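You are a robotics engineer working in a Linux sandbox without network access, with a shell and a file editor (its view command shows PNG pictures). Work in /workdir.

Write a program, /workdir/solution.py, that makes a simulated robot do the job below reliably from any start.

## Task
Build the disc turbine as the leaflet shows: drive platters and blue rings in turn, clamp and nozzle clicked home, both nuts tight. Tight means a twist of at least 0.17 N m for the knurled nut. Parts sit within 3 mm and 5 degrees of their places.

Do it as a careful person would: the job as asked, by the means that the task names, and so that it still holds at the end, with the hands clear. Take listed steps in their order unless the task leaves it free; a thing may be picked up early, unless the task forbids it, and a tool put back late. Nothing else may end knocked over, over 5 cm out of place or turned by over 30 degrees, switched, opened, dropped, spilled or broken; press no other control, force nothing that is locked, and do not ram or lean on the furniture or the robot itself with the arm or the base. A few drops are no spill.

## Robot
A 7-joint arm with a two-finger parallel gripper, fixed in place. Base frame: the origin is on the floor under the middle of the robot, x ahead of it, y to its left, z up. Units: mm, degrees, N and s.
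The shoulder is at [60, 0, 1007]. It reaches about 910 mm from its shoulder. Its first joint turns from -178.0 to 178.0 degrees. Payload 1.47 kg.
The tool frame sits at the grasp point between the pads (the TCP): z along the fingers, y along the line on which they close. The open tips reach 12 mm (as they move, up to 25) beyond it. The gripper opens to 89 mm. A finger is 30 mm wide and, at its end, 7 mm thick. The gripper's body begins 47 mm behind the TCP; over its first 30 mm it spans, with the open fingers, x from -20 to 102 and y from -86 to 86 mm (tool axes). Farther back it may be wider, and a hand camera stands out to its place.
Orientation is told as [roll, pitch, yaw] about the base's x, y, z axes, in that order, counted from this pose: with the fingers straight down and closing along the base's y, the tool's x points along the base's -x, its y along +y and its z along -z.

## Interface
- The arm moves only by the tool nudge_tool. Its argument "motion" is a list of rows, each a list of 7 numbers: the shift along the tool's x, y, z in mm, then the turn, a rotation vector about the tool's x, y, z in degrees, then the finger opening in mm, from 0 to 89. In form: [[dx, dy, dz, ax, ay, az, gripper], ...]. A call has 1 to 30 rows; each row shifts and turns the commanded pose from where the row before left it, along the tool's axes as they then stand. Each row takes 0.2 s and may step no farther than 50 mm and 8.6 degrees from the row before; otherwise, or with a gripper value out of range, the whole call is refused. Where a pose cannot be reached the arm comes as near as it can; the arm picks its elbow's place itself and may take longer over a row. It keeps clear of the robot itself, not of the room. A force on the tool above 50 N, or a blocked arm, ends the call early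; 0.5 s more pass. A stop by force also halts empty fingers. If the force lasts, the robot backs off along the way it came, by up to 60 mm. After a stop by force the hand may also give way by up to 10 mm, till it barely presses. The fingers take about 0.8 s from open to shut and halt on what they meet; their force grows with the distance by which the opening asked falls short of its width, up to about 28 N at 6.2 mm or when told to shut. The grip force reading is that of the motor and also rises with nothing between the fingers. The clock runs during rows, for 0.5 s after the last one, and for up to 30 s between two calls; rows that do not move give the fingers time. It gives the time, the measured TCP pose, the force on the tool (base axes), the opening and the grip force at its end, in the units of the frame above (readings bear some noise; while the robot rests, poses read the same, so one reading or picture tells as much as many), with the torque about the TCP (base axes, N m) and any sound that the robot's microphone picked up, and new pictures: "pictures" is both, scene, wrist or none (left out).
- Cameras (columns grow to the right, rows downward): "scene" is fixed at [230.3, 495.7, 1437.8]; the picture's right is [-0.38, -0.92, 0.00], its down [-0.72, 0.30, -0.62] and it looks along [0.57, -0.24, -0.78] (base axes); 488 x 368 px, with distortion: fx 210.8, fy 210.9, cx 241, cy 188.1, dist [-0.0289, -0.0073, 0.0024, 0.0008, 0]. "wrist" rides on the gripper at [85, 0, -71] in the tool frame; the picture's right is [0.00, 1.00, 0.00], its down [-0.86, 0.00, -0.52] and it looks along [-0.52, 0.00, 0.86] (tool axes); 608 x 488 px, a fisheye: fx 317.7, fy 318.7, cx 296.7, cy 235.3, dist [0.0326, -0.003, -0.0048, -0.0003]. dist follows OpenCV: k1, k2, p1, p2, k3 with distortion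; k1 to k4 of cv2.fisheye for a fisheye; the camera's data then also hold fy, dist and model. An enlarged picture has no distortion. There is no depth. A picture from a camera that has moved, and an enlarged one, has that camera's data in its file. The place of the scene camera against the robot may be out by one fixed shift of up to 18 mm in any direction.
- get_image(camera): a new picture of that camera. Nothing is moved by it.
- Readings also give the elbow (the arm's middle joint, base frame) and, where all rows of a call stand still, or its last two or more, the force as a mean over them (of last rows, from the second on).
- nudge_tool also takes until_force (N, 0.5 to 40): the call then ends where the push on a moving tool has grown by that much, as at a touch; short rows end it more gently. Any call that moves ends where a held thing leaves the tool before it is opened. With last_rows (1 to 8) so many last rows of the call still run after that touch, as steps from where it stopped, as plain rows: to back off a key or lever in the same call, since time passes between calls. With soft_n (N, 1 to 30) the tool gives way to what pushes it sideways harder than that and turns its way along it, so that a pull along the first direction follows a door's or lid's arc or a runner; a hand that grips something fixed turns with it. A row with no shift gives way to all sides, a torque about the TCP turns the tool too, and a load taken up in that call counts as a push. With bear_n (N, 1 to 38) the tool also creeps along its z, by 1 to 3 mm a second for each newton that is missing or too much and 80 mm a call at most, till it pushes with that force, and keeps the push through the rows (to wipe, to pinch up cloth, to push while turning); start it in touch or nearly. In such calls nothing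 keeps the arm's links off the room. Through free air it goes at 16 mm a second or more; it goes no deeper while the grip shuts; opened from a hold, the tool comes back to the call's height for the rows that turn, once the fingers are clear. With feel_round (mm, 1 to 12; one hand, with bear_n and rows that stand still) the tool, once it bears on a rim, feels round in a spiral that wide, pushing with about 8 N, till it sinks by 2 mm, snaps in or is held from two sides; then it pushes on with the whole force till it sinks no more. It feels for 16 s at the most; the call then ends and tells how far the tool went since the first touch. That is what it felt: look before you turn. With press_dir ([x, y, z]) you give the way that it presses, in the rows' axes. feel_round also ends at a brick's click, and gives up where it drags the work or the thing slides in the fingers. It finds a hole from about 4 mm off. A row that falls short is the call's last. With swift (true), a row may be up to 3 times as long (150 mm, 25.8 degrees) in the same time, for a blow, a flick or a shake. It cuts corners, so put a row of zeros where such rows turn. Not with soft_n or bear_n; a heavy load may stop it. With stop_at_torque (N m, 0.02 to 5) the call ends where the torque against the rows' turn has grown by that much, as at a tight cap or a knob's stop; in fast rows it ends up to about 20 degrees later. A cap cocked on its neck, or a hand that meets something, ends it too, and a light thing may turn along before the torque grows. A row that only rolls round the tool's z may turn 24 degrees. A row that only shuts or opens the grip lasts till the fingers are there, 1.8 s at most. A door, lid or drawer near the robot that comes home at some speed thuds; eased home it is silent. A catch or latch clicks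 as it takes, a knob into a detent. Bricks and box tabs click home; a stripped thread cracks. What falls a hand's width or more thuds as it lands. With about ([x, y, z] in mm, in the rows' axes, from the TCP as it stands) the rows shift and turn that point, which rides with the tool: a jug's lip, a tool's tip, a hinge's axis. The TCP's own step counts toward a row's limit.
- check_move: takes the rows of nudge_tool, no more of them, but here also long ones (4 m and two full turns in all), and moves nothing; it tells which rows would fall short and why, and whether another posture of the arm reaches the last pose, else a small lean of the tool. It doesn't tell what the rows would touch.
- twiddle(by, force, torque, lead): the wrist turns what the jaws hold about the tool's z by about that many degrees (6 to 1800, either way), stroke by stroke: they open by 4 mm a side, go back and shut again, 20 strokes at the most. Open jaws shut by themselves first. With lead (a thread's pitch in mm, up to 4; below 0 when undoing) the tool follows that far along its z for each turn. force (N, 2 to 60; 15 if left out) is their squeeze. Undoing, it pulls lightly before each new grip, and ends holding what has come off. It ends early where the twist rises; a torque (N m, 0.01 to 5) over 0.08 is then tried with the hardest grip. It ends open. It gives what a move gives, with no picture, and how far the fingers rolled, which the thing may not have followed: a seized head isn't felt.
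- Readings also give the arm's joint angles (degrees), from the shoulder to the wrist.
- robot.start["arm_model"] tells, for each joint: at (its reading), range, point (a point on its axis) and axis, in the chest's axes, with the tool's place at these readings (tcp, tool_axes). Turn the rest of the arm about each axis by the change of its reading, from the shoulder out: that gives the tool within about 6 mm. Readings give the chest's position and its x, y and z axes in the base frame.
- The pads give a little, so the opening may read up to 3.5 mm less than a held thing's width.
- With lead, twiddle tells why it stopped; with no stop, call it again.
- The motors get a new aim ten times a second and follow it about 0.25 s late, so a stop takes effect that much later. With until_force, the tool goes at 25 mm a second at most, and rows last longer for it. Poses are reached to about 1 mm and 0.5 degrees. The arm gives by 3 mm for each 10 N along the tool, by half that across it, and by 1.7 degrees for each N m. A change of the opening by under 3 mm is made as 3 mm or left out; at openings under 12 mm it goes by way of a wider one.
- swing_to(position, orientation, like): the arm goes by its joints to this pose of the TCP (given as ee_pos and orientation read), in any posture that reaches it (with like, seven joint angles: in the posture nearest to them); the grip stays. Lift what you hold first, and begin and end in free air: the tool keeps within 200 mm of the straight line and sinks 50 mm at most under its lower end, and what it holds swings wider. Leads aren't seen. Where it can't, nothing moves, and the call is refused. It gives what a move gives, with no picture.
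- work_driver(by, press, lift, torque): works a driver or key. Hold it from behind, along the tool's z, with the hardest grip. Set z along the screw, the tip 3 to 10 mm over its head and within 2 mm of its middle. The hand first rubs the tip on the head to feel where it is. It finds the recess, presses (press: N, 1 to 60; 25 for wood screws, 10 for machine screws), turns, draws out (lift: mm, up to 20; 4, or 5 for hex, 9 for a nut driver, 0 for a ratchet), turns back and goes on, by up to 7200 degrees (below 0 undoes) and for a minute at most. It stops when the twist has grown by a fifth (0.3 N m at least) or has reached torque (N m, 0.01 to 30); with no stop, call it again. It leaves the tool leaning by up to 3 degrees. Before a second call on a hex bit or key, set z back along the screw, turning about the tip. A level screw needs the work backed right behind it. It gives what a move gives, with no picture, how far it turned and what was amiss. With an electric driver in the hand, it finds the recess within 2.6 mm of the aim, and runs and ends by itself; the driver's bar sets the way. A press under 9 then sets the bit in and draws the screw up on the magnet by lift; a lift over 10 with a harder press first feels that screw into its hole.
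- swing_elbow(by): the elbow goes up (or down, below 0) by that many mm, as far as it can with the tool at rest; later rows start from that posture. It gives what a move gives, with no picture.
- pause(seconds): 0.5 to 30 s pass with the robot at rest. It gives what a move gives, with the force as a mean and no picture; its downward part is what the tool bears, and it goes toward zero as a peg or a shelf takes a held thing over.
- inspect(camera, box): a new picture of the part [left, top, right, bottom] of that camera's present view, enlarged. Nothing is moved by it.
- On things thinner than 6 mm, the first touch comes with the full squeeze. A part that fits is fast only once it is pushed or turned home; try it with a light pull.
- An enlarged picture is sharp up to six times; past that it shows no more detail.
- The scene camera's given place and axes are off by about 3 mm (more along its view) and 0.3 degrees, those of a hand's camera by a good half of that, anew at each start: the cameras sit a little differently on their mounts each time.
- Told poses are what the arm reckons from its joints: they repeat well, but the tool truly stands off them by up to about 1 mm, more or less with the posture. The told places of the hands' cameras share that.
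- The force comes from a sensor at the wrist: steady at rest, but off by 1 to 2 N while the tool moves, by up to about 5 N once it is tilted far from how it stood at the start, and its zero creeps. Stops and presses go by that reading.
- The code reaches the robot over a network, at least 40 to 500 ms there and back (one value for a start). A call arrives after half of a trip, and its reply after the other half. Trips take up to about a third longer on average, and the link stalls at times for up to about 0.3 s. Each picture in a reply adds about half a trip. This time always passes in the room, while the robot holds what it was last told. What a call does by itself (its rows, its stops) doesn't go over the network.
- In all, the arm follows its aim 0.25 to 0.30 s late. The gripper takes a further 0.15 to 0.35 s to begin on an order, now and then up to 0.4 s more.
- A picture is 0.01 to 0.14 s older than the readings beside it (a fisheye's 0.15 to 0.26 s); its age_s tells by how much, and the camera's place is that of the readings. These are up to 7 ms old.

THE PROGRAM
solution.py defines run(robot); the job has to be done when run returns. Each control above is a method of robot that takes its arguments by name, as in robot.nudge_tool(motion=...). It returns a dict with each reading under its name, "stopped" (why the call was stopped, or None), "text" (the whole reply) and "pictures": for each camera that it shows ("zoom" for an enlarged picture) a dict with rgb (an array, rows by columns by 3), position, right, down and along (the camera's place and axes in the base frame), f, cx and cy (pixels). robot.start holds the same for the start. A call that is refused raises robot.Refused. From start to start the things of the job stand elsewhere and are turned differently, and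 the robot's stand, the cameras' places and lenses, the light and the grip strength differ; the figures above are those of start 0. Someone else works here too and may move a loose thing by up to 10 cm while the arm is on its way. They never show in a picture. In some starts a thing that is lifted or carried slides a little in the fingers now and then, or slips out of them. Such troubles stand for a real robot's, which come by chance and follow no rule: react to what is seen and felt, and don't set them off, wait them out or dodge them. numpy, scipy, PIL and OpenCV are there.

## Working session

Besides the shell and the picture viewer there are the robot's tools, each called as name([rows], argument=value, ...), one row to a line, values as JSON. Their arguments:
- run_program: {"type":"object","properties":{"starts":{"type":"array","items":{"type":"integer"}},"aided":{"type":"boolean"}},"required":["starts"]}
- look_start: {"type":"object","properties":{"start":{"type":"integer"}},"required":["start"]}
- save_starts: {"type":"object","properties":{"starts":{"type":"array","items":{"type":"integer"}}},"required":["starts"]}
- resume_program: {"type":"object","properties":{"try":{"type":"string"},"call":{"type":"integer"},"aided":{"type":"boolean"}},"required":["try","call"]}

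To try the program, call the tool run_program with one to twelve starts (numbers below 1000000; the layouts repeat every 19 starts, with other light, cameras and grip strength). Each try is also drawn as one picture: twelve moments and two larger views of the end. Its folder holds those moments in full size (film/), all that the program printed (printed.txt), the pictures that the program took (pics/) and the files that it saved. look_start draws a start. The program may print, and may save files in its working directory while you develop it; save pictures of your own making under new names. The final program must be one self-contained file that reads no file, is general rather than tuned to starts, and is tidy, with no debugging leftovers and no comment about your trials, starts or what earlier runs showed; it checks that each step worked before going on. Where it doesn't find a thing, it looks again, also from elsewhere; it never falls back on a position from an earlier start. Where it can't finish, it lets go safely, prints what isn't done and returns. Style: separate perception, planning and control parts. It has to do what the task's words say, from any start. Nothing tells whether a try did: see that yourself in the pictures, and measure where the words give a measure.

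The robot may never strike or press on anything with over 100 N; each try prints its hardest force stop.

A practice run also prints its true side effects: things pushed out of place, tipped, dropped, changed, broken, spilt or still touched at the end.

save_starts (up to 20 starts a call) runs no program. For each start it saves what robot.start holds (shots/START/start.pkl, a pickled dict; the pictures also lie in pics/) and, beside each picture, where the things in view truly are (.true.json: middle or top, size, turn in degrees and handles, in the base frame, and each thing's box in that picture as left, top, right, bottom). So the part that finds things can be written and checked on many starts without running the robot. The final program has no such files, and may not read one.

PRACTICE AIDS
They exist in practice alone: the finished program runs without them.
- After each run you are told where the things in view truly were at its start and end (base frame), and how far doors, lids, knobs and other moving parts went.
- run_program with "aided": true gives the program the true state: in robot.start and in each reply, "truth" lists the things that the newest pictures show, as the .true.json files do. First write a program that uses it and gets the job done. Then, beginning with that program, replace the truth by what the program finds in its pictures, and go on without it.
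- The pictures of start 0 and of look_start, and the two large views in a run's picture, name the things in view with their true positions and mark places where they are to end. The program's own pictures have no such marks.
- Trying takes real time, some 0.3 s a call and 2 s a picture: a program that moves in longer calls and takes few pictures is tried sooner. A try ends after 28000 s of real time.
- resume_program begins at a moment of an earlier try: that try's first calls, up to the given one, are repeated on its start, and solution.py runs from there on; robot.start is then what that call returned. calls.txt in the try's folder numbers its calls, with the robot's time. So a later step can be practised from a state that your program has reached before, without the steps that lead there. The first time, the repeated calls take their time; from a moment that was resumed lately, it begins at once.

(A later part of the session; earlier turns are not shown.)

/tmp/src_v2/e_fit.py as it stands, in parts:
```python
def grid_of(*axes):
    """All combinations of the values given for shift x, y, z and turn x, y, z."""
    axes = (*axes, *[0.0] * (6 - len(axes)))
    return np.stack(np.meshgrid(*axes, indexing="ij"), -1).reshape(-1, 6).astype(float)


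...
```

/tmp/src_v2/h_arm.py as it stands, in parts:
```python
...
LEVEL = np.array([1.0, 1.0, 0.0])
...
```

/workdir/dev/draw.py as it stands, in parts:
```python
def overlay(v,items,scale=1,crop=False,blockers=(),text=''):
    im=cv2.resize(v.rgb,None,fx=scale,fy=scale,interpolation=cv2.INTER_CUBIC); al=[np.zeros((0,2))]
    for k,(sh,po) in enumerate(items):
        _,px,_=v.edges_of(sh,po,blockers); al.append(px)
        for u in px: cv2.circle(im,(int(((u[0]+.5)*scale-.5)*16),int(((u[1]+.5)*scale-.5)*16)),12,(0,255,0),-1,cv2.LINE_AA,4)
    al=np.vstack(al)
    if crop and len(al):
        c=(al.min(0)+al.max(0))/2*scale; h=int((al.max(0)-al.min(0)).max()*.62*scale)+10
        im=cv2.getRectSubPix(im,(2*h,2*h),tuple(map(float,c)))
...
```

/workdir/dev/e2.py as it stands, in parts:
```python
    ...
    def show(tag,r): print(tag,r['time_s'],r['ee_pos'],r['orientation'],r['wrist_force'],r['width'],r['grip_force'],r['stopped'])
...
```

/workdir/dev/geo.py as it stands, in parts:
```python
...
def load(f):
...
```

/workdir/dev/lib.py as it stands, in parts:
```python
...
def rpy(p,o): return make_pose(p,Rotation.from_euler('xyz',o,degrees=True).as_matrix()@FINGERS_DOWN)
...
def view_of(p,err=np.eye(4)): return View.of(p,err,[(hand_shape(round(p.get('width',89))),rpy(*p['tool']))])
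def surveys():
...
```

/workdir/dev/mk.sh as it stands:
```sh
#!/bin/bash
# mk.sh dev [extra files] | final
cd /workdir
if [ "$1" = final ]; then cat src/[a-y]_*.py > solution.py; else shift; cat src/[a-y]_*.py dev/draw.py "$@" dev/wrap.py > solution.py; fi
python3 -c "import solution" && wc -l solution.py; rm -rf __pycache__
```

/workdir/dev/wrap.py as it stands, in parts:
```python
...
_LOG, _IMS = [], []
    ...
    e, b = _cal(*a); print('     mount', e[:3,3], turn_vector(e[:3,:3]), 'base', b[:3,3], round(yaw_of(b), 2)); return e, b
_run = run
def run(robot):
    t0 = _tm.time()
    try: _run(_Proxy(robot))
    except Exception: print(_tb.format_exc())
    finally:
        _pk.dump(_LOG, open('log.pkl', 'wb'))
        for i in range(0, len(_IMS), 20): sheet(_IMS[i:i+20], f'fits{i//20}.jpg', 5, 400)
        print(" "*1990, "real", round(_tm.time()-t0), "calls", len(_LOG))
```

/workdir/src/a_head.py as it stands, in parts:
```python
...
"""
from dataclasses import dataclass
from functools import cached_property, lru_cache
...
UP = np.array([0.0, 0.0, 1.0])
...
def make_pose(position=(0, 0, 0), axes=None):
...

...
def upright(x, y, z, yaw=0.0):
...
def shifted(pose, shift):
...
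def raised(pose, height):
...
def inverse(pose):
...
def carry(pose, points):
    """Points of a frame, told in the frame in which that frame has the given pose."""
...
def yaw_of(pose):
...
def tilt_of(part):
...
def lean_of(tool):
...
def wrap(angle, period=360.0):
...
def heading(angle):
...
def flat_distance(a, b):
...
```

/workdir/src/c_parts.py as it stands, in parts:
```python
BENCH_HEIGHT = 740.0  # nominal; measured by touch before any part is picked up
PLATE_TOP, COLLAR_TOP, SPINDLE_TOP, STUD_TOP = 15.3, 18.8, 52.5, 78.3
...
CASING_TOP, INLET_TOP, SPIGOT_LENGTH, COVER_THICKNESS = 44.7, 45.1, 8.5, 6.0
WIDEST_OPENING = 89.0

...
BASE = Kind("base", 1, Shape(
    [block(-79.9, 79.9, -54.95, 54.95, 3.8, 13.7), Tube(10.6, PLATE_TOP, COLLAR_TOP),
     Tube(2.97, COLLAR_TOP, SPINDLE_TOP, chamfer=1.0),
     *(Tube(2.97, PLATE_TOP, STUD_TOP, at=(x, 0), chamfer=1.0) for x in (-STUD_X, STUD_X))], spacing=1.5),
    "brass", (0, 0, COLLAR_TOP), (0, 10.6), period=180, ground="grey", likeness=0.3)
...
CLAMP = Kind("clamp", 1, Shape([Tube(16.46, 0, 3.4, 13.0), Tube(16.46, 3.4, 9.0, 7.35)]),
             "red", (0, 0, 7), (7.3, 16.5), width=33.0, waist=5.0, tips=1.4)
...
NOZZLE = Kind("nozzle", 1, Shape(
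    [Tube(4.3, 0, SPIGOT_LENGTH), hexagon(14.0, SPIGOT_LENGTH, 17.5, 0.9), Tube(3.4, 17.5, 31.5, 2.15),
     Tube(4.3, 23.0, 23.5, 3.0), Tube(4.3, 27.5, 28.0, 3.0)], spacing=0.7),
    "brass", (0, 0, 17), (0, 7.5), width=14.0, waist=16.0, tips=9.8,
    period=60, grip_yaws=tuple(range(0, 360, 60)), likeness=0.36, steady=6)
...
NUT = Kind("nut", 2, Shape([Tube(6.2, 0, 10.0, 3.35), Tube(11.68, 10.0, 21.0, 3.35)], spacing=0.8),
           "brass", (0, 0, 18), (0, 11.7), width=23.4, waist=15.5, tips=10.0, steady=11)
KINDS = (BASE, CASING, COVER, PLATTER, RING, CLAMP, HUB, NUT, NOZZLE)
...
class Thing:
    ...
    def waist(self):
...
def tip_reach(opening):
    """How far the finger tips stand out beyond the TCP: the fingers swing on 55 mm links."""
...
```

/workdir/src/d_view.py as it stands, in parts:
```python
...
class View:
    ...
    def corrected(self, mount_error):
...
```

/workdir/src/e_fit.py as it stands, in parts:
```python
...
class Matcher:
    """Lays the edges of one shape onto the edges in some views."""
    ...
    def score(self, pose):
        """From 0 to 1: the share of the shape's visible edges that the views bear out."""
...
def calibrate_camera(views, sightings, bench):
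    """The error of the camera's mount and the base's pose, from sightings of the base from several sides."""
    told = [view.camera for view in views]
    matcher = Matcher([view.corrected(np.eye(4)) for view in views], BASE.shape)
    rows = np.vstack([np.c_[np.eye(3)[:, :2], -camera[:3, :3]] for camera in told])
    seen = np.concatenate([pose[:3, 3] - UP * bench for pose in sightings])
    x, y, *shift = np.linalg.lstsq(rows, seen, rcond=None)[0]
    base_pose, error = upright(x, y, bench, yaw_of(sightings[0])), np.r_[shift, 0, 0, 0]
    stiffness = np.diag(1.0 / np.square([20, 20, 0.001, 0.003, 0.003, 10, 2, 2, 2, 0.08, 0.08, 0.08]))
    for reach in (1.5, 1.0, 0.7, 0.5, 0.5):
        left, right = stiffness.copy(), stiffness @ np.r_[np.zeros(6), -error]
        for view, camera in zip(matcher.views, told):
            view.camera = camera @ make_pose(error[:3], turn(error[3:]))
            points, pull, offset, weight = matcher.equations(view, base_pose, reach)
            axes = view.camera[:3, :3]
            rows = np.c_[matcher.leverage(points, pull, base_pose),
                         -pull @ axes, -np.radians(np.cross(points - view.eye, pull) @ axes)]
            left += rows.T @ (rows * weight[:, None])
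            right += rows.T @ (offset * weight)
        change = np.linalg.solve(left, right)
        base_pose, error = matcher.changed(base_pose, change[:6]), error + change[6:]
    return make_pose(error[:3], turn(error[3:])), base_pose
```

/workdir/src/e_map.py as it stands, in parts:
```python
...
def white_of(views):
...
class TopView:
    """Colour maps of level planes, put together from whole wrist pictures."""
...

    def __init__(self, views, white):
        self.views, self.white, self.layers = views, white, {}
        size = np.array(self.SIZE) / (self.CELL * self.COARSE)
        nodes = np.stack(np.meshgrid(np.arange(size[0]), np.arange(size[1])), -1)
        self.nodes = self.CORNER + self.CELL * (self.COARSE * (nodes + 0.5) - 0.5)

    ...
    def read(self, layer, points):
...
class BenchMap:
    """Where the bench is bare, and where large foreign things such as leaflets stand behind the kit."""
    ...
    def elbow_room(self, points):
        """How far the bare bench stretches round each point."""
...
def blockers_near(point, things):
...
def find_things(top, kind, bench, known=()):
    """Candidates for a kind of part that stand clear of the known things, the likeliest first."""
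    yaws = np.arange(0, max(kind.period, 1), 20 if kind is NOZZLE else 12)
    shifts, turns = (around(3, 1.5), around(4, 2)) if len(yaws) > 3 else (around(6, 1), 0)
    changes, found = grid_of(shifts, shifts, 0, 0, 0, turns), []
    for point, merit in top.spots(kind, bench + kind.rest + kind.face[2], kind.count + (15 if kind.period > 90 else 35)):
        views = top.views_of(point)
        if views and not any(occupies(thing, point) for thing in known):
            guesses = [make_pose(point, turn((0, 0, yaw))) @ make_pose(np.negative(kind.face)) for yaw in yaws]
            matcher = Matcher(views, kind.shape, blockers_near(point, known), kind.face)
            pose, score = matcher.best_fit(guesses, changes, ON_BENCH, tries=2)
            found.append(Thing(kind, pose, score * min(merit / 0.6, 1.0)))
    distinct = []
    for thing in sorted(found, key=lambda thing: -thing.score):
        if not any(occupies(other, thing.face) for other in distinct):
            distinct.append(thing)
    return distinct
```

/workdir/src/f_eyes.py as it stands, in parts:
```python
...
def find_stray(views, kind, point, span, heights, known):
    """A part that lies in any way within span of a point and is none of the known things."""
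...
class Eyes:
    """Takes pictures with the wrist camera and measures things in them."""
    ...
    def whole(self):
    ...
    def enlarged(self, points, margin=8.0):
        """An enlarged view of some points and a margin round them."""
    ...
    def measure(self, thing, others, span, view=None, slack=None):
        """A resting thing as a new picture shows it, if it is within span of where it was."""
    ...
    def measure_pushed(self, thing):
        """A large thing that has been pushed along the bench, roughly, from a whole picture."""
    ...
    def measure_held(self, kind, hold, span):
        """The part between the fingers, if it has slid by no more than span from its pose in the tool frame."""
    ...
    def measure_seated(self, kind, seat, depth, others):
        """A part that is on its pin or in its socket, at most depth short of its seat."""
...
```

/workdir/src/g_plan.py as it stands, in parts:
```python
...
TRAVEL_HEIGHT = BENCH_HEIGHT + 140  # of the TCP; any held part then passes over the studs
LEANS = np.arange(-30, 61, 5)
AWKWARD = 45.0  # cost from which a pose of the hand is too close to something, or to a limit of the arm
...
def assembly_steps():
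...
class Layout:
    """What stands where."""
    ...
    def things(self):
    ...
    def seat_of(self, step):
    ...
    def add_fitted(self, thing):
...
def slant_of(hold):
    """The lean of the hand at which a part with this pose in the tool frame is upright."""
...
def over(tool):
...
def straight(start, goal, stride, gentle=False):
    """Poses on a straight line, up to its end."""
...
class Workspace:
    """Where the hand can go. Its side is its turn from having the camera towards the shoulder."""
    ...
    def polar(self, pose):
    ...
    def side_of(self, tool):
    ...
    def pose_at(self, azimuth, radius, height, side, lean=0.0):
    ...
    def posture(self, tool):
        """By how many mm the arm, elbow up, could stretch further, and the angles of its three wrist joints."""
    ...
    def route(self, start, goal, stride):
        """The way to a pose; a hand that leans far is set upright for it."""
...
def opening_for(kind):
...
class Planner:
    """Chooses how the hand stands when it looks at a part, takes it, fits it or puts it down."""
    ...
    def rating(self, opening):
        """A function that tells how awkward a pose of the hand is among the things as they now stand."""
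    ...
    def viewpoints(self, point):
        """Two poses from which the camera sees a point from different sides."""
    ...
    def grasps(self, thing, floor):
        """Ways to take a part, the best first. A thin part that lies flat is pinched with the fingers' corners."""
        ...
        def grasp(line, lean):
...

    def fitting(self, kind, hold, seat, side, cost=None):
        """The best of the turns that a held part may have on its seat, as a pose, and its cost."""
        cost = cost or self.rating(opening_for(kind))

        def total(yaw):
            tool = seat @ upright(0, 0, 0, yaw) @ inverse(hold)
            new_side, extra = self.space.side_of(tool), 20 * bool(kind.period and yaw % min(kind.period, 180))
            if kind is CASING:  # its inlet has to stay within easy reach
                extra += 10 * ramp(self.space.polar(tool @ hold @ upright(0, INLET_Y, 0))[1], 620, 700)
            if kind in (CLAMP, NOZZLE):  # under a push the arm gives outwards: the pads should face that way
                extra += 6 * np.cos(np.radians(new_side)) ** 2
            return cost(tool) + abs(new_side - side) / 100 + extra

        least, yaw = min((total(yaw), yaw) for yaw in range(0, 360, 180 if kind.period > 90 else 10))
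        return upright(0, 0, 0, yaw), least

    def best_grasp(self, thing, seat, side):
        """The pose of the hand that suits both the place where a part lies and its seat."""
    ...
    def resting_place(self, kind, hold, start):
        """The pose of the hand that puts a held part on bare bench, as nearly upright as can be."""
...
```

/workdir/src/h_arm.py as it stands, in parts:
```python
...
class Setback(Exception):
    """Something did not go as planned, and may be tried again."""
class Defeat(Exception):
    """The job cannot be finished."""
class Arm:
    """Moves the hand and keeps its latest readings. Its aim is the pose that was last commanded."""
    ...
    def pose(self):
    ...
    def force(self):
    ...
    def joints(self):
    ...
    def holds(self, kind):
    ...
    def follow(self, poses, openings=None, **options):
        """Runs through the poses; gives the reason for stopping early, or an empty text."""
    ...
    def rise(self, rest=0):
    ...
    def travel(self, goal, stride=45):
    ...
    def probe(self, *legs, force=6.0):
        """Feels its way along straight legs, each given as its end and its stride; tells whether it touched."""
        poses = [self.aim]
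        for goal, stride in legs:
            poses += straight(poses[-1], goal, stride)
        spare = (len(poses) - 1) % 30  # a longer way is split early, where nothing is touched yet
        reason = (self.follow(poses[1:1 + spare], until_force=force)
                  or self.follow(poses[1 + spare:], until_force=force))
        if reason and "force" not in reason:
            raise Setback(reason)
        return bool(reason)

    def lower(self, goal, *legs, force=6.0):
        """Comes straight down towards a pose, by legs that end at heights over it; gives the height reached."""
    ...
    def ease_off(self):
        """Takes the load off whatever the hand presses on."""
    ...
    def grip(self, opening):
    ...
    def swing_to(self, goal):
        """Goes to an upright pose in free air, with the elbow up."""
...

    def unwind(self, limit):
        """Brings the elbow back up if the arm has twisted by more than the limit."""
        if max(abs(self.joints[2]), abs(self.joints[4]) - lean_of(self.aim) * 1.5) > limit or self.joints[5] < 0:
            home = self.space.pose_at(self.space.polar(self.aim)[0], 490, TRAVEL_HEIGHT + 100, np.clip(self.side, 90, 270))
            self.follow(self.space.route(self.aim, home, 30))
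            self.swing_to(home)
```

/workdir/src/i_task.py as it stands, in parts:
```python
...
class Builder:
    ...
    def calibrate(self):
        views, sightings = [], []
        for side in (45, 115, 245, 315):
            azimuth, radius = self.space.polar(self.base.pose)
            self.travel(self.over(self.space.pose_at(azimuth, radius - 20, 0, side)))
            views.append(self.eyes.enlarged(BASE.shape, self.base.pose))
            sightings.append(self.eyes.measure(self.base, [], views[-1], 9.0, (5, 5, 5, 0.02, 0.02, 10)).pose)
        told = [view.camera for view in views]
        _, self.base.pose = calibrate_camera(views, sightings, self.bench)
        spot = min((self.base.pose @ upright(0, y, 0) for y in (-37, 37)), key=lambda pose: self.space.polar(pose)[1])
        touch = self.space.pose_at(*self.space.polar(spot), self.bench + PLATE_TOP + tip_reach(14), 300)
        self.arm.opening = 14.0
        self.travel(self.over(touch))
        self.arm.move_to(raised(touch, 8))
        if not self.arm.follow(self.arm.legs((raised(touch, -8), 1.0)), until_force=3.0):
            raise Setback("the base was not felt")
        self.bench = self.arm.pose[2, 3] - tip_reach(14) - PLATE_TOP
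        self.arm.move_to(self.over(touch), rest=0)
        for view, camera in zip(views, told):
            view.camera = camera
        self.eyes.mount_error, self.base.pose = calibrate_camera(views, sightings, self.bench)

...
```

```bash
cd /workdir && python3 - <<'E'
p='/workdir/src/h_arm.py'; s=open(p).read()
s=s.replace('''        spare = (len(poses) - 1) % 30  # a longer way is split early, where nothing is touched yet
        reason = (self.follow(poses[1:1 + spare], until_force=force)
                  or self.follow(poses[1 + spare:], until_force=force))
''','''        reason = self.follow(poses[1:], until_force=force)
''')
i=s.index('    def unwind')
s=s[:i]+'''    def unwind(self, towards, limit=60.0):
        """Brings the elbow back up, facing a place, if the arm has twisted by more than the limit."""
        if max(abs(self.joints[2]), abs(self.joints[4]) - 1.5 * lean_of(self.aim)) >= limit or self.joints[5] < 0:
            home = self.space.pose_at(self.space.polar(towards)[0], 490, TRAVEL_HEIGHT + 100, np.clip(self.side, 90, 270))
            self.follow(self.space.route(self.aim, home, 40))
            self.swing_to(home)


'''
open(p,'w').write(s)
E
cat > src/i_scout.py <<'EOF'
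LOOKOUTS = ((490, 90), (530, 270), (380, 60), (420, 300))  # arcs over the bench: their radius and the hand's side
LEAST_LEAD = 0.17  # score in whole pictures from which a candidate is worth a closer look


class Scout:
    """Moves the camera about to learn what stands where."""

    def __init__(self, arm, eyes, planner):
        self.arm, self.eyes, self.planner = arm, eyes, planner
        self.space, self.layout = planner.space, planner.layout
        self.first_top = None

    def sweep(self, radius, side):
        """Whole pictures from an arc over the bench."""
        azimuths = sorted(range(-60, 101, 20), reverse=self.space.polar(self.arm.pose)[0] > 20)
        lookouts = [self.space.pose_at(azimuth, radius, TRAVEL_HEIGHT + 70, side, 10) for azimuth in azimuths]
        self.arm.opening, views = WIDEST_OPENING, []
        if self.arm.pose[2, 3] > TRAVEL_HEIGHT + 30:
            self.arm.swing_to(raised(lookouts[0], 30))
        for lookout in lookouts:
            with suppress(Setback):
                self.arm.travel(lookout)
            views.append(self.eyes.whole())
        return views

    def survey(self):
        """Finds the turbine's base, calibrates the camera on it, and finds the parts."""
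        for lookout in LOOKOUTS:
            views = self.sweep(*lookout)
            for base in find_things(TopView(views), BASE, BENCH_HEIGHT)[:2]:
                with suppress(Setback):
                    self.calibrate(base)
                    return self.take_stock(TopView([view.corrected(self.eyes.mount_error) for view in views]))
                self.arm.rise()
        raise Defeat("the turbine's base was not found")

    def take_stock(self, top):
        layout, self.first_top = self.layout, top
        for kind in KINDS[1:]:
            found = find_things(top, kind, layout.bench, layout.things())
            layout.loose += [thing for thing in found[:kind.count] if thing.score > LEAST_LEAD]
        layout.homes = np.array([thing.pose[:3, 3] for thing in layout.things() if thing.score > 0.3])
        layout.bench_map = BenchMap(top, layout.bench, layout.things(), self.space.shoulder)

    def calibrate(self, base):
        """Measures the base from four sides and by touch; this also tells how the camera sits on its mount."""
        self.arm.unwind(base.pose, 0)
        (azimuth, radius), views, sightings = self.space.polar(base.pose), [], []
        self.arm.opening = WIDEST_OPENING
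        for side in (45, 115, 245, 315):
            self.arm.travel(self.space.pose_at(azimuth, np.clip(radius - 20, 280, 625), TRAVEL_HEIGHT, side))
            views.append(self.eyes.enlarged(base.points))
            sightings.append(self.eyes.measure(base, [], 9.0, views[-1], (5, 5, 5, 0.02, 0.02, 10)))
            if not sightings[-1].seen:
                raise Setback("this is not the base")
        bench = self.feel_bench(calibrate_camera(views, sightings, BENCH_HEIGHT)[1])
        self.eyes.mount_error, pose = calibrate_camera(views, sightings, bench)
        self.layout.bench, self.layout.base = bench, Thing(BASE, pose, 1.0)

    def feel_bench(self, base_pose):
        """The height of the bench, from a touch on the base's plate."""
        spot = min((self.space.polar(base_pose @ upright(0, y, 0)) for y in (-37, 37)), key=lambda polar: polar[1])
        self.arm.opening = 14.0
        height = PLATE_TOP + tip_reach(self.arm.opening)
        touch = self.space.pose_at(*spot, BENCH_HEIGHT + height, 300)
        self.arm.travel(over(touch))
        if not self.arm.probe((raised(touch, 12), 4.9), (raised(touch, -10), 1.0), force=3.0):
            raise Setback("the base was not felt")
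        bench = self.arm.pose[2, 3] - height
        self.arm.rise()
        return bench

    def track_base(self, held):
        """Measures the base anew past a held part; tells whether it still stands about where it stood."""
        base = self.layout.base
        view = self.eyes.enlarged(base.points)
        others = [*self.layout.things()[1:], held]
        old_score = Matcher([view], BASE.shape, blockers_near(base.face, others)).score(base.pose)
        fresh = self.eyes.measure(base, others, 4.0, view)
        if not fresh.seen:
            fresh = self.eyes.measure(self.eyes.measure_pushed(base), [held], 9.0)
        covered = held.kind.shape.radius > 45
        if fresh.seen and fresh.score > old_score + (0.15 if covered else 0):
            self.layout.base = Thing(BASE, upright(*fresh.pose[:2, 3], self.layout.bench, yaw_of(fresh.pose)), 1.0)
        return flat_distance(base.pose, self.layout.base.pose) < 6

    def examine(self, kind, point, span):
        """Looks from two sides for a part that lies in any way near a point."""
        heights, reach = self.layout.bench + np.array([0, 85]), span + kind.shape.radius
        corners = grid_of((-reach, reach), (-reach, reach), heights)[:, :3] + point * LEVEL
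        self.arm.opening, views = WIDEST_OPENING, []
        for tool in self.planner.viewpoints(point)[::1 if self.arm.side < 180 else -1]:
            with suppress(Setback):
                self.arm.travel(tool)
            views.append(self.eyes.enlarged(corners, 0))
        return find_stray(views, kind, point, span, heights, self.layout.things())

    def leads(self, kind, last_place):
        """Yields places where a part may be, the likeliest first, and how far off each may be."""
        if last_place is not None:
            yield last_place, 35.0
        for lookout in LOOKOUTS:
            top, bench = TopView(self.sweep(*lookout), self.first_top.white), self.layout.bench
            self.arm.unwind(self.layout.base.pose, 0)
            known = [thing for thing in self.layout.things() if thing.score > 0.3 or thing.kind is kind]
            points = [thing.face for thing in find_things(top, kind, bench, known)[:3] if thing.score > LEAST_LEAD]
            changes = [lead for height in (5, 22, 45) for lead in top.changes(kind, bench + height, self.first_top, known)]
            points[1:1] = [point for point, _ in sorted(changes, key=lambda lead: -lead[1])]
            for index, point in enumerate(points):
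                if all(np.linalg.norm((point - other)[:2]) > 18 for other in points[:index]):
                    yield point, 22.0

    def search(self, kind, last_place):
        """Finds a part that is not where it should be."""
        for point, span in self.leads(kind, last_place):
            thing = self.examine(kind, point, span)
            if thing.seen:
                return thing
        raise Defeat(f"the {kind.name} was not found")


EOF
cat > src/j_task.py <<'EOF'
ATTEMPTS = 8
TIGHT_TWIST = 0.28  # N m
ENTRY_SHIFTS = [np.zeros(3)] * 2 + [radius * heading(137.5 * k) for k, radius in enumerate(np.linspace(0.5, 1.6, 9))]


class Builder:
    """Does the steps of the leaflet, and checks each."""

    def __init__(self, robot):
        self.layout, space = Layout(), Workspace(robot.start)
        self.arm = Arm(robot, space)
        self.eyes = Eyes(robot, self.arm)
        self.planner = Planner(space, self.layout)
        self.scout = Scout(self.arm, self.eyes, self.planner)
        self.steps = assembly_steps()
        self.held = None        # the part between the fingers, told in the tool frame
        self.on_seat = False    # whether the present part is on its pin or in its socket
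        self.last_place = None  # where it was last known to be

    def build(self):
        self.scout.survey()
        while self.steps:
            self.complete(self.steps[0])
            self.steps.pop(0)

    def complete(self, step):
        self.on_seat, self.last_place, self.arm.sounds = False, None, ""
        for attempt in range(ATTEMPTS):
            try:
                self.arm.unwind(self.layout.base.pose)
                if not self.on_seat:
                    self.fetch(step)
                if not self.on_seat:
                    self.insert(step)
                self.fasten(step)
                return self.check(step, tolerance=min(1.8 + 0.4 * attempt, 3.0))
            except Setback as setback:
                print(f"{step.name}: {setback}")
                self.retreat()
        raise Defeat(f"the {step.name} could not be fitted")

    def retreat(self):
        """Gets the hand back to travel height after a setback."""
        with suppress(Setback):
            if self.held and (self.on_seat or not self.arm.holds(self.held.kind)):
                self.release()
            self.arm.rise()

    def withdraw(self):
        """Puts down what the hand still holds and takes it clear."""
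        with suppress(Setback):
            if self.held:
                self.set_down()
        self.arm.follow(straight(self.arm.aim, raised(over(self.arm.aim), 60), 25, gentle=True))

    # ---- taking a part ----

    def fetch(self, step):
        """Gets hold of the part so that it can be fitted; one that lies on its side is first stood up."""
        for _ in range(4):
            if not self.held:
                thing = self.locate(step)
                if self.on_seat:
                    return
                self.take(thing, self.layout.seat_of(step))
            _, cost = self.planner.fitting(step.kind, self.held.pose, self.layout.seat_of(step), self.arm.side)
            slant = slant_of(self.held.pose)
            if tilt_of(self.arm.aim @ self.held.pose) < 8 or (cost < AWKWARD and LEANS[0] - 5 < slant < LEANS[-1] + 5):
                return
            self.set_down()
        raise Setback("it could not be stood up")

    def locate(self, step):
        """The part for a step: the one that was begun with, if there is one, else the nearest."""
        waiting = [thing for thing in self.layout.loose if thing.kind is step.kind]
        if self.last_place is None and waiting:
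            thing = min(waiting, key=lambda thing: self.planner.space.polar(thing.pose)[1])
            self.layout.loose.remove(thing)
            return thing
        thing = self.scout.search(step.kind, self.last_place)
        gap = thing.pose[:3, 3] - self.layout.seat_of(step)[:3, 3]
        self.on_seat = np.linalg.norm(gap[:2]) < 2.5 and gap[2] < step.landing + 1.8 and tilt_of(thing.pose) < 10
        return thing

    def sight(self, thing, span):
        self.last_place = thing.waist
        thing = self.eyes.measure(thing, self.layout.things(), span)
        if not thing.seen:
            raise Setback("it is no longer where it was seen")
        return thing

    def take(self, thing, seat):
        self.last_place, self.arm.opening = thing.waist, opening_for(thing.kind)
        tool = self.planner.best_grasp(thing, seat, self.arm.side)
        hold = inverse(tool) @ thing.pose
        self.arm.travel(over(tool))
        thing = self.sight(thing, 9.0)
        if thing.kind is NOZZLE:  # its flats show only from near by
            hold = inverse(self.planner.best_grasp(thing, seat, self.arm.side)) @ thing.pose
            self.arm.travel(over(thing.pose @ inverse(hold)))
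        tool = thing.pose @ inverse(hold)
        clearance = thing.points[:, 2].max() + 35 - tool[2, 3]
        if self.arm.lower(tool, (clearance, 4.9), (clearance, 1), (clearance, 1)) > clearance + 3:
            raise Setback("the hand met something")
        thing = self.sight(thing, 3.0)
        self.close_on(thing, thing.pose @ inverse(hold))
        lifted = raised(self.arm.aim, 9)
        self.arm.run(straight(self.arm.aim, lifted, 3.1) + straight(lifted, over(lifted), 20, gentle=True), rest=0)

    def close_on(self, thing, tool):
        if self.arm.lower(tool, (5, 4.9), (0, 2.0)) > 2.5:
            raise Setback("the fingers met something")
        self.arm.grip(thing.kind.width - 8)
        hold = inverse(self.arm.pose) @ thing.pose
        hold[1, 3] -= carry(inverse(self.arm.pose), thing.waist)[1]
        self.held = Thing(thing.kind, hold)
        if not self.arm.holds(thing.kind):
            raise Setback("the fingers did not close on it")

    def release(self):
        if self.held:
            self.last_place = carry(self.arm.pose, self.held.waist)
            self.arm.grip(opening_for(self.held.kind))
        self.held = None
        self.arm.rise(rest=2)

    def look_at_held(self):
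        """Measures how the part now sits between the fingers."""
        kind = self.held.kind
        if not self.arm.holds(kind):
            raise Setback("it has slipped out")
        held = self.eyes.measure_held(kind, self.held.pose, 4)
        if held.score < 1.2 * kind.likeness:
            held = max(held, self.eyes.measure_held(kind, self.held.pose, 11), key=lambda thing: thing.score)
        if held.score > 0.7 * kind.likeness:
            self.held.pose = inverse(self.arm.pose) @ held.pose
        return Thing(kind, self.arm.pose @ self.held.pose)

    def set_down(self):
        for _ in range(2):
            self.look_at_held()
            tool = self.planner.resting_place(self.held.kind, self.held.pose, self.arm.aim)
            self.arm.travel(over(tool), 30)
        if self.arm.lower(tool, (12, 4.9), (-6, 0.8), force=3.5) > 5:
            raise Setback("the place for putting it down is not free")
        self.release()

    # ---- fitting it ----

    def insert(self, step):
        """Brings the held part over its seat and lowers it; where it meets the pin's end, it is aimed anew."""
        for _ in range(3):
            spin, _ = self.planner.fitting(step.kind, self.held.pose, self.layout.seat_of(step), self.arm.side)
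            self.arm.travel(over(self.layout.seat_of(step) @ spin @ inverse(self.held.pose)), 30)
            if self.scout.track_base(self.look_at_held()):
                break
        legs = [(step.depth + 3, 4.9), (step.landing - 6, 1.0)]
        if step.depth > 13:
            legs[1:1] = [(step.depth - 3, 1.0), (4, 3.0)]
        for shift in ENTRY_SHIFTS:
            tool = shifted(self.layout.seat_of(step) @ spin @ inverse(self.held.pose), shift)
            short = self.arm.lower(tool, *legs)
            if step.landing + 3 < short < step.depth - 3:
                short = self.arm.lower(tool, *legs)
            if short < max(step.depth - 3, (step.depth + step.landing) / 2):
                self.arm.ease_off()
                self.on_seat = True
                return
            self.arm.run(straight(self.arm.aim, raised(self.arm.aim, 6), 3.1))
            self.look_at_held()
        raise Setback("it did not go in")

    def fasten(self, step):
        """Brings a part that is on its pin or in its socket home, and lets go of it."""
        if not self.held or (step.fastening and lean_of(self.arm.aim) > 3):
            self.regrip(step)
        if step.fastening == "click" and not self.press_home():
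            self.regrip(step)
            if not self.press_home():
                print(f"{step.name}: no click was heard under the full push")
        if step.fastening == "thread":
            self.screw_down()
        self.release()

    def sight_on_seat(self, step):
        """The part of this step as it sits on its pin or in its socket."""
        seat = self.layout.seat_of(step)
        if lean_of(self.arm.aim) > 15 or flat_distance(self.arm.aim, seat) > 30:
            self.arm.travel(self.planner.viewpoints(seat[:3, 3])[self.arm.side > 180])
        thing = self.eyes.measure_seated(step.kind, seat, step.depth, self.layout.things())
        if not thing.seen:
            self.on_seat, self.last_place = False, seat[:3, 3]
            raise Setback("it is not on its seat")
        return thing

    def regrip(self, step):
        """Takes a part that is on its seat with upright fingers, and bears on it."""
        self.release()
        thing = self.sight_on_seat(step)
        thing.pose = upright(*thing.waist[:2], thing.pose[2, 3], yaw_of(thing.pose))
        tool = min(self.planner.grasps(thing, self.layout.bench),
                   key=lambda grasp: grasp.cost + 5 * lean_of(grasp.tool) + self.planner.give(step.kind, grasp.tool)).tool
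        self.arm.opening = opening_for(step.kind)
        self.arm.travel(over(tool))
        self.close_on(thing, tool)
        self.arm.probe((raised(self.arm.aim, self.layout.seat_of(step)[2, 3] - thing.pose[2, 3] - 6), 1.0), force=5.0)
        self.arm.ease_off()

    def press_home(self):
        """Pushes in stages till a click is heard, steering against the arm's sideways give to keep the push straight."""
        start = self.arm.pose
        inwards = -heading(self.planner.space.polar(start)[0])
        for _ in range(12):
            if "snap" in self.arm.sounds or self.arm.force[2] > 33 or start[2, 3] - self.arm.pose[2, 3] > 8:
                break
            steer = (0.7 * (start[:3, 3] - self.arm.pose[:3, 3]) + 0.3 * self.arm.force) * LEVEL
            if self.arm.follow(straight(self.arm.aim, shifted(self.arm.aim, steer + inwards - 2.5 * UP), 2.0)):
                break
        self.arm.ease_off()
        return "snap" in self.arm.sounds

    def screw_down(self):
        """Runs the nut down with a light grip, stroke by stroke, and tightens it with a firm one."""
        start, axis, roll = self.arm.aim, make_pose(self.held.waist), self.arm.joints[6]
        back, forth = self.planner.stroke(start, -140 - roll, 140 - roll)
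        middle, light, sunk = (back + forth) / 2, self.arm.width - 1.6, 0.0

        def rolled(last, stride):
            first = middle + wrap(yaw_of(inverse(start) @ self.arm.aim) - middle)
            angles = np.linspace(first, last, int(abs(last - first) / stride) + 2)
            return [start @ axis @ upright(0, 0, sunk, angle) @ inverse(axis) for angle in angles]

        def stroke(opening, last, stride, torque):
            poses = [self.arm.aim, *rolled(back, 23.5)]
            reason = self.arm.follow(poses + poses[-1:] * 2, [NUT.width + 7] * (len(poses) + 1) + [opening])
            reason = reason or self.arm.follow(rolled(last, stride)[1:], stop_at_torque=torque)
            if reason and "torque" not in reason:
                raise Setback(reason)
            return bool(reason)

        while sunk < 9 and not stroke(light, forth, 23.5, 0.07):
            sunk += THREAD_PITCH * (forth - back) / 360
        if not any(stroke(0.0, min(back + 58, forth), 2.0, TIGHT_TWIST) for _ in range(4)):
            raise Setback("it did not come tight")

    def check(self, step, tolerance):
        thing = self.sight_on_seat(step)
        gap = thing.pose[:3, 3] - self.layout.seat_of(step)[:3, 3]
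        if np.linalg.norm(gap[:2]) > 3 or abs(gap[2]) > tolerance or tilt_of(thing.pose) > 4.5:
            raise Setback("it does not sit right")
        self.layout.add_fitted(thing)


def run(robot):
    builder = Builder(robot)
    try:
        builder.build()
        print("The turbine is built.")
    except (Setback, Defeat) as reason:
        print(f"Giving up: {reason}. Not done: {', '.join(step.name for step in builder.steps)}.")
    builder.withdraw()
EOF
rm src/i_task.py
python3 - <<'E'
p='/workdir/src/g_plan.py'; s=open(p).read()
s=s.replace('''            new_side, extra = self.space.side_of(tool), 20 * bool(kind.period and yaw % min(kind.period, 180))
''','''            extra = self.give(kind, tool) + 20 * bool(kind.period and yaw % min(kind.period, 180))
''').replace('''            if kind in (CLAMP, NOZZLE):  # under a push the arm gives outwards: the pads should face that way
                extra += 6 * np.cos(np.radians(new_side)) ** 2
            return cost(tool) + abs(new_side - side) / 100 + extra
''','''            return cost(tool) + abs(self.space.side_of(tool) - side) / 100 + extra
''').replace('''    def fitting(''','''    def give(self, kind, tool):
        """Under a push the arm gives outwards; this is the cost of pads that do not face that way."""
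        return 6 * np.cos(np.radians(self.space.side_of(tool))) ** 2 if kind in (CLAMP, NOZZLE) else 0.0

    def fitting(''')
open(p,'w').write(s)
p='/workdir/src/c_parts.py'; s=open(p).read()
s=s.replace("WIDEST_OPENING = 89.0","THREAD_PITCH = 1.0\nWIDEST_OPENING = 89.0")
open(p,'w').write(s)
p='/workdir/src/e_map.py'; s=open(p).read()
s=s.replace('''    def __init__(self, views, white):
        self.views, self.white, self.layers = views, white, {}''','''    def __init__(self, views, white=None):
        self.views, self.white, self.layers = views, white_of(views) if white is None else white, {}''')
open(p,'w').write(s)
p='/workdir/src/e_fit.py'; s=open(p).read()
s=s.replace("[pose[:3, 3] - UP * bench for pose in sightings]","[base.pose[:3, 3] - UP * bench for base in sightings]").replace("yaw_of(sightings[0])","yaw_of(sightings[0].pose)")
open(p,'w').write(s)
E
cat > /tmp/t.py <<'E'
exec(open('dev/lib.py').read())
s=pickle.load(open('shots/1/start.pkl','rb')); W=Workspace(s)
print(W.posture(rpy(s['ee_pos'],s['orientation'])), s['joint angles'], np.degrees(W.crank))
for side in (30,90,150,180,270):
  for lean in (0,-30,30,60): print(side,lean,np.round(W.posture(W.pose_at(20,500,800,side,lean))))
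E
python3 /tmp/t.py; grep '^#' runs/013_start39/printed.txt | sed -n '22,40p' | sed 's/F=.*J=/J=/' | cut -c1-200; cat dev/e7.py
```

```text
(np.float64(159.47027642071475), 0.0, 69.91306531473211, -106.50639259956473) [73.3, 4.8, 0.2, 105.3, -0.1, 70.0, -106.5] 12.758784070361173
30 0 [ 223.    0.   39. -150.]
30 -30 [302. -89.  15. -65.]
30 30 [ 104.   12.   80. -161.]
30 60 [  -2.   23.  131. -155.]
90 0 [223.   0.  39. -90.]
90 -30 [201. -38.  52. -52.]
90 30 [ 201.   38.   52. -128.]
90 60 [ 157.   55.   78. -145.]
150 0 [223.   0.  39. -30.]
150 -30 [104. -12.  80. -19.]
150 30 [ 302.   89.   15. -115.]
150 60 [ 313.  127.   45. -160.]
180 0 [223.   0.  39.  -0.]
180 -30 [89. -0. 84. -0.]
180 30 [ 336.  180.   11. -180.]
180 60 [ 324.  180.   38. -180.]
270 0 [223.   0.  39.  90.]
270 -30 [201.  38.  52.  52.]
270 30 [201. -38.  52. 128.]
270 60 [157. -55.  78. 145.]
#22 r3 nudge_tool {'motion': 15} t=50.3 p=[330.6, 190.1, 880.6] o=[-0.1, 54.9, -24.9] J=[32, 16, -20, 122, 33, 94, -159] mean force: [-0.66, -0.04, 0.15]
#23 r3 nudge_tool {'motion': 8} t=52.6 p=[330.4, 189.3, 879.9] o=[0.1, 55.1, -55.0] J=[29, 2, -24, 140, 47, 79, -148] mean force: [-0.57, 0.29, 0.1]
#24 r2 nudge_tool {'motion': 8} t=55.0 p=[330.0, 189.3, 879.8] o=[0.0, 55.2, -84.9] J=[30, -17, -25, 160, 63, 57, -137] mean force: [-0.39, 0.48, -0.14]
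#25 r2 nudge_tool {'motion': 8} t=57.3 p=[330.1, 189.7, 880.0] o=[0.0, 55.2, -114.8] J=[33, -34, -12, 175, 99, 29, -133] mean force: [-0.32, 0.64, -0.12]
#26 r3 nudge_tool {'motion': 8} t=59.6 p=[330.1, 190.0, 880.3] o=[-0.1, 55.0, -145.0] J=[20, -37, 27, 172, 165, 13, -148] mean force: [-0.2, 0.88, -0.26]
#27 r2 nudge_tool {'motion': 8} t=61.0 p=[330.2, 189.7, 880.5] o=[-0.5, 55.1, -155.9] J=[5, -42, 53, 168, 175, 8, -135] out of reach, approached as far as the arm can: row 3 (row 3: the arm would meet
#28 r2 nudge_tool {'motion': 11} t=62.1 p=[330.1, 189.6, 880.4] o=[-0.4, 55.0, -155.8] J=[5, -42, 53, 168, 175, 8, -135] out of reach, approached as far as the arm can: row 2 (row 2: the arm would mee
#29 r2 nudge_tool {'motion': 14} t=63.2 p=[330.2, 189.6, 880.4] o=[-0.4, 55.0, -155.7] J=[5, -42, 53, 168, 175, 8, -135] out of reach, approached as far as the arm can: row 2 (row 2: the arm would mee
#30 r2 nudge_tool {'motion': 18} t=64.4 p=[330.2, 189.6, 880.4] o=[-0.4, 55.0, -155.8] J=[5, -42, 53, 168, 175, 8, -135] out of reach, approached as far as the arm can: row 2 (row 2: the arm would mee
#31 r2 nudge_tool {'motion': 22} t=65.5 p=[330.1, 189.6, 880.4] o=[-0.4, 55.0, -155.8] J=[5, -42, 53, 168, 175, 8, -135] out of reach, approached as far as the arm can: row 2 (row 2: the arm would mee
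#32 r1 nudge_tool {'motion': 6} t=66.8 p=[329.8, 189.2, 879.6] o=[0.2, 54.7, -149.3] J=[10, -40, 46, 171, 165, 12, -133] out of reach, approached as far as the arm can: row 3 (row 3: the arm would mee
#33 r6 nudge_tool {'motion': 24} t=72.6 p=[330.0, 189.8, 879.9] o=[0.2, 55.0, 5.0] J=[25, 23, -2, 109, 16, 101, -167] mean force: [-0.48, -0.28, 0.5]
#34 r5 nudge_tool {'motion': 19} t=77.2 p=[329.8, 189.4, 879.9] o=[0.6, 0.0, -55.1] J=[24, -21, 11, 153, 5, 47, -94] mean force: [-0.22, 0.17, 0.17]
#35 r3 nudge_tool {'motion': 11} t=80.1 p=[428.3, 257.7, 880.5] o=[0.6, 54.9, -54.8] J=[18, 19, -6, 118, 52, 79, -141] mean force: [-0.66, 0.23, 0.3]
#36 r3 nudge_tool {'motion': 8} t=82.4 p=[428.3, 257.7, 880.3] o=[0.4, 55.2, -84.7] J=[20, 4, -6, 139, 74, 58, -136] mean force: [-0.53, 0.4, -0.02]
#37 r2 nudge_tool {'motion': 8} t=84.8 p=[428.0, 258.5, 880.4] o=[0.2, 55.4, -114.7] J=[25, -6, 1, 151, 111, 34, -140] mean force: [-0.36, 0.58, -0.15]
#38 r3 nudge_tool {'motion': 8} t=88.5 p=[428.1, 258.4, 879.9] o=[0.6, 55.4, -144.5] J=[-38, -45, 84, 154, 145, 32, -107] mean force: [-0.18, 0.71, -0.37]
#39 r3 nudge_tool {'motion': 8} t=90.8 p=[428.0, 258.2, 880.3] o=[0.1, 55.5, -175.0] J=[-45, -50, 101, 138, 155, -3, -86] mean force: [0.08, 0.73, -0.1]
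#40 r2 nudge_tool {'motion': 8} t=93.1 p=[428.3, 258.5, 880.5] o=[-0.3, 55.1, 154.8] J=[-68, -50, 121, 113, 156, -38, -72] mean force: [0.07, 0.69, -0.16]
def run(robot):
    b = Builder(robot)
    b.survey(np.arange(-60, 101, 20))
    a = b.arm
    az, r0 = b.space.polar(b.base.pose)
    k = int(round(b.base.pose[0,3]))
    import os
    s = int(os.getcwd().split('start')[-1].split('/')[0]) if 'start' in os.getcwd() else k
    print('cwd', os.getcwd())
    for r, lean in ((330, 55), (450, 55), (330, -35), (480, -35)):
        for side in (60, 90, 120, 150, 180, 210, 240, 270, 300, 330, 180, 30):
            g = b.space.pose_at(az, r, b.bench + 140, side, lean)
            if r > 400 and lean > 0 and abs(wrap(side)) < 70: continue
            try: b.travel(g)
            except Setback as e: print(e)
            print('L', r, lean, side, round(b.space.spare_reach(g)), np.rint(a.joints).astype(int), np.rint(a.reply['elbow']), np.linalg.norm(a.pose[:3,3]-g[:3,3]).round(1))
        b.travel(b.space.pose_at(az, r, b.bench + 140, 90, 0))
        print('L back', np.rint(a.joints).astype(int))
```

```bash
cd /workdir && python3 - <<'E'
p='/workdir/src/a_head.py'; s=open(p).read()
s=s.replace("from dataclasses","from contextlib import suppress\nfrom dataclasses")
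open(p,'w').write(s)
p='/workdir/src/i_scout.py'; s=open(p).read()
i=s.index('    def sweep'); j=s.index('        for lookout in LOOKOUTS:\n            views = self.sweep')
s=s[:i]+'''    def lookouts(self, radius, side):
        azimuths = sorted(range(-60, 101, 20), reverse=self.space.polar(self.arm.pose)[0] > 20)
        return [self.space.pose_at(azimuth, radius, TRAVEL_HEIGHT + 70, side, 10) for azimuth in azimuths]

    def sweep(self, radius, side):
        """Whole pictures from an arc over the bench."""
        self.arm.opening, views = WIDEST_OPENING, []
        for lookout in self.lookouts(radius, side):
            with suppress(Setback):
                self.arm.travel(lookout)
            views.append(self.eyes.whole())
        return views

    def survey(self):
        """Finds the turbine's base, calibrates the camera on it, and finds the parts."""
        self.arm.swing_to(raised(self.lookouts(*ARCS[0])[0], 30))
'''+s[j:]
s=s.replace("LOOKOUTS = ((490, 90), (530, 270), (380, 60), (420, 300))  # arcs over the bench: their radius and the hand's side","ARCS = ((490, 90), (530, 270), (380, 60), (420, 300))  # from which to look over the bench: radius and hand's side")
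s=s.replace("for lookout in LOOKOUTS:","for arc in ARCS:").replace("self.sweep(*lookout)","self.sweep(*arc)")
i=s.index('        view = self.eyes.enlarged(base.points)\n        others'); j=s.index("        return flat_distance(base.pose")
s=s[:i]+'''        view, others = self.eyes.enlarged(base.points), [*self.layout.things()[1:], held]
        near, wide = (self.eyes.measure(base, others, span, view) for span in (0, 5))
        fresh = wide if wide.score > near.score + 0.15 else near
        if not fresh.seen:
            fresh = self.eyes.measure(self.eyes.measure_pushed(base), [held], 9.0)
        if fresh.seen:
            self.layout.base = Thing(BASE, upright(*fresh.pose[:2, 3], self.layout.bench, yaw_of(fresh.pose)), 1.0)
'''+s[j:]
open(p,'w').write(s)
p='/workdir/src/j_task.py'; s=open(p).read()
i=s.index('                self.fasten(step)\n'); j=s.index('    def withdraw')
s=s[:i]+'''                if step.fastening:
                    self.fasten(step)
                self.release()
                return self.check(step, tolerance=min(1.8 + 0.4 * attempt, 3.0))
            except Setback as setback:
                print(f"{step.name}: {setback}")
                self.retreat(step)
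        raise Defeat(f"the {step.name} could not be fitted")

    def retreat(self, step):
        """Gets the hand back to travel height after a setback."""
        with suppress(Setback):
            if self.held and (self.on_seat or not self.arm.holds(step.kind)):
                self.on_seat = flat_distance(self.arm.pose @ self.held.pose, self.layout.seat_of(step)) < 6
                self.release()
            self.arm.rise()

'''+s[j:]
s=s.replace("(step.depth + step.landing) / 2):","(step.depth + step.landing) / 2, 3.3):")
s=s.replace('''home, and lets go of it."""
        if not self.held or (step.fastening and lean_of(self.arm.aim) > 3):''','''home."""
        if not self.held or lean_of(self.arm.aim) > 3:''').replace('''            self.screw_down()
        self.release()
''','''            self.screw_down()
''').replace('''        if not thing.seen:
            self.on_seat, self.last_place''','''        if not thing.seen or tilt_of(thing.pose) > 12 or any(map(thing.is_same, self.layout.things())):
            self.on_seat, self.last_place''').replace('''> 4.5:
            raise Setback''','''> 4.5:
            if not step.fastening:
                self.regrip(step)
            raise Setback''').replace("ATTEMPTS = 8","ATTEMPTS = 10")
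open(p,'w').write(s)
p='/workdir/dev/wrap.py'; s=open(p).read()
s=s.replace("_run = run\n",'''def _after(obj, name, show):
    f = getattr(obj, name)
    def g(self, *a, **k):
        t = _tm.time(); r = f(self, *a, **k); show(self, a, r, _tm.time() - t); return r
    setattr(obj, name, g)
_complete = Builder.complete
def _c(self, step): print('==', step.name); return _complete(self, step)
Builder.complete = _c
_after(Arm, 'lower', lambda s, a, r, t: print('   lower', (s.pose[:3,3] - a[0][:3,3]).round(1)))
_after(Builder, 'sight_on_seat', lambda s, a, r, t: print('   error', r.pose[:3,3] - s.layout.seat_of(a[0])[:3,3], round(tilt_of(r.pose), 1)))
_after(Scout, 'take_stock', lambda s, a, r, t: print('   stock', ' '.join(f'{q.kind.name[:3]}{q.pose[:2,3].round().astype(int).tolist()}{q.score:.2f}' for q in s.layout.things())))
_after(Planner, 'grasps', lambda s, a, r, t: print(f'   grasps {len(r)} cost {r[0].cost:.1f} lean {lean_of(r[0].tool):.0f} side {s.space.side_of(r[0].tool):.0f} {t:.1f}s'))
_stray, _STRAYS = find_stray, []
def find_stray(views, kind, point, span, heights, known):
    t = _tm.time(); r = _stray(views, kind, point, span, heights, known)
    print(f'   stray {kind.name} near {point.round()} score {r.score:.2f} mid {carry(r.pose, (0,0,kind.shape.height/2))} tilt {tilt_of(r.pose):.0f} {_tm.time()-t:.0f}s')
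    _STRAYS.append(dict(call=len(_LOG)-1, views=[(cv2.imencode('.png', v.rgb)[1], v.focal, v.centre, v.camera, v.blockers[0][1]) for v in views], kind=kind.name, point=point, span=span, heights=heights, known=[(q.kind.name, q.pose, q.score) for q in known], truth=[t for e in _LOG[-4:] for t in e[2].get('truth') or []]))
    for v in views: _IMS.append(cv2.resize(overlay(v, [(kind.shape, r.pose)], 2, False, blockers_near(point, known), f'#{len(_LOG)-1} stray {kind.name} {r.score:.2f}'), (400, 400), interpolation=cv2.INTER_AREA))
    return r
_run = run
''').replace("_pk.dump(_LOG, open('log.pkl', 'wb'))","_pk.dump(_LOG, open('log.pkl', 'wb')); _pk.dump(_STRAYS, open('strays.pkl', 'wb'))")
open(p,'w').write(s)
E
cat > dev/tplan.py <<'E'
exec(open('dev/lib.py').read())
s0=pickle.load(open('shots/1/start.pkl','rb'))
for f,P in surveys():
    if not any(a in f for a in sys.argv[1:]): continue
    V=[view_of(p) for p in P]; top=TopView(V)
    L=Layout(); W=Workspace(s0); pl=Planner(W,L); sc=Scout(None,None,pl)
    L.base=find_things(top,BASE,740)[0]; sc.take_stock(top); side=90; out=[]; t0=time.time()
    for st in assembly_steps():
        th=min((t for t in L.loose if t.kind is st.kind),key=lambda t:W.polar(t.pose)[1]); L.loose.remove(th)
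        seat=L.seat_of(st); tool=pl.best_grasp(th,seat,side); hold=inverse(tool)@th.pose
        c1=pl.rating(opening_for(st.kind))(tool)
        spin,c=pl.fitting(st.kind,hold,seat,W.side_of(tool)); side=W.side_of(seat@spin@inverse(hold))
        out.append(f'{st.name[:3]} r{W.polar(tool)[1]:.0f} s{W.side_of(tool):.0f}>{side:.0f} l{lean_of(tool):.0f} c{c1:.0f}/{c:.0f}')
        L.add_fitted(Thing(st.kind,seat@spin))
    r=pl.resting_place(NUT,hold,tool)
    print(f,' | '.join(out),'rest',r[:3,3].round(),L.bench_map.elbow_room(r[:3,3]),f'{time.time()-t0:.0f}s')
E
python3 dev/tplan.py 009_start20 009_start32 007_start8 007_start15
```

```text
007_start15 hub r473 s81>75 l0 c0/0 | pla r584 s38>45 l0 c0/1 | rin r378 s42>59 l0 c0/4 | pla r611 s40>48 l0 c0/2 | rin r435 s31>50 l0 c0/4 | pla r657 s47>48 l0 c1/2 | rin r493 s34>53 l0 c0/4 | pla r675 s55>58 l0 c0/2 | rin r551 s32>42 l0 c0/4 | pla r745 s32>49 l15 c4/5 | cla r687 s49>80 l0 c0/3 | cas r402 s64>318 l0 c0/3 | noz r493 s319>273 l0 c0/4 | cov r657 s323>320 l0 c0/0 | nut r401 s298>297 l0 c0/0 | nut r410 s297>299 l0 c0/0 rest [450. 250. 775.] 46.7388 20s
007_start8 hub r247 s93>89 l0 c0/0 | pla r326 s72>69 l25 c7/7 | rin r406 s100>88 l0 c0/3 | pla r362 s118>71 l25 c6/8 | rin r451 s127>91 l0 c1/4 | pla r409 s68>67 l25 c6/7 | rin r499 s129>78 l0 c1/4 | pla r443 s53>56 l25 c6/7 | rin r549 s109>86 l0 c0/3 | pla r496 s102>104 l25 c6/7 | cla r337 s94>89 l0 c1/3 | cas r533 s96>202 l0 c0/4 | noz r335 s247>249 l0 c0/4 | cov r668 s256>328 l0 c0/1 | nut r304 s299>272 l0 c0/0 | nut r567 s277>279 l0 c0/0 rest [ 404. -182.  775.] 63.03 21s
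009_start20 hub r434 s61>31 l0 c0/1 | pla r542 s43>34 l0 c0/2 | rin r479 s319>308 l0 c0/4 | pla r561 s326>308 l0 c0/3 | rin r530 s321>318 l0 c0/4 | pla r624 s331>325 l0 c1/2 | rin r583 s329>323 l0 c0/4 | pla r646 s328>321 l0 c0/2 | rin r636 s328>319 l0 c0/4 | pla r706 s326>322 l0 c9/2 | cla r428 s305>277 l0 c0/3 | cas r583 s289>301 l0 c0/2 | noz r495 s292>291 l0 c0/4 | cov r756 s202>211 l15 c6/5 | nut r506 s277>314 l0 c0/0 | nut r752 s331>329 l15 c4/4 rest [438. 377. 779.] 49.29481 21s
009_start32 hub r310 s87>82 l0 c0/0 | pla r445 s35>111 l0 c0/3 | rin r468 s111>77 l0 c1/4 | pla r483 s30>108 l0 c0/3 | rin r516 s140>82 l0 c1/4 | pla r530 s52>50 l0 c0/2 | rin r567 s114>83 l0 c1/4 | pla r569 s79>76 l0 c0/2 | rin r618 s134>90 l0 c1/4 | pla r615 s33>41 l0 c0/2 | cla r381 s86>89 l0 c0/3 | cas r570 s85>199 l0 c0/4 | noz r740 s187>247 l10 c6/7 | cov r745 s330>334 l15 c4/4 | nut r637 s136>83 l0 c1/1 | nut r719 s33>42 l5 c5/1 rest [523. 143. 777.] 29.296 21s
```

```bash
cd /workdir && python3 - <<'E'
p='/workdir/src/e_map.py'; s=open(p).read()
s=s.replace("found.append(Thing(kind, pose, score * min(merit / 0.6, 1.0)))","pose = upright(*pose[:2, 3], bench + kind.rest, yaw_of(pose))\n            found.append(Thing(kind, pose, score * min(merit / 0.6, 1.0)))")
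open(p,'w').write(s)
E
dev/mk.sh dev; nproc
```

```text
1905 solution.py
2
```

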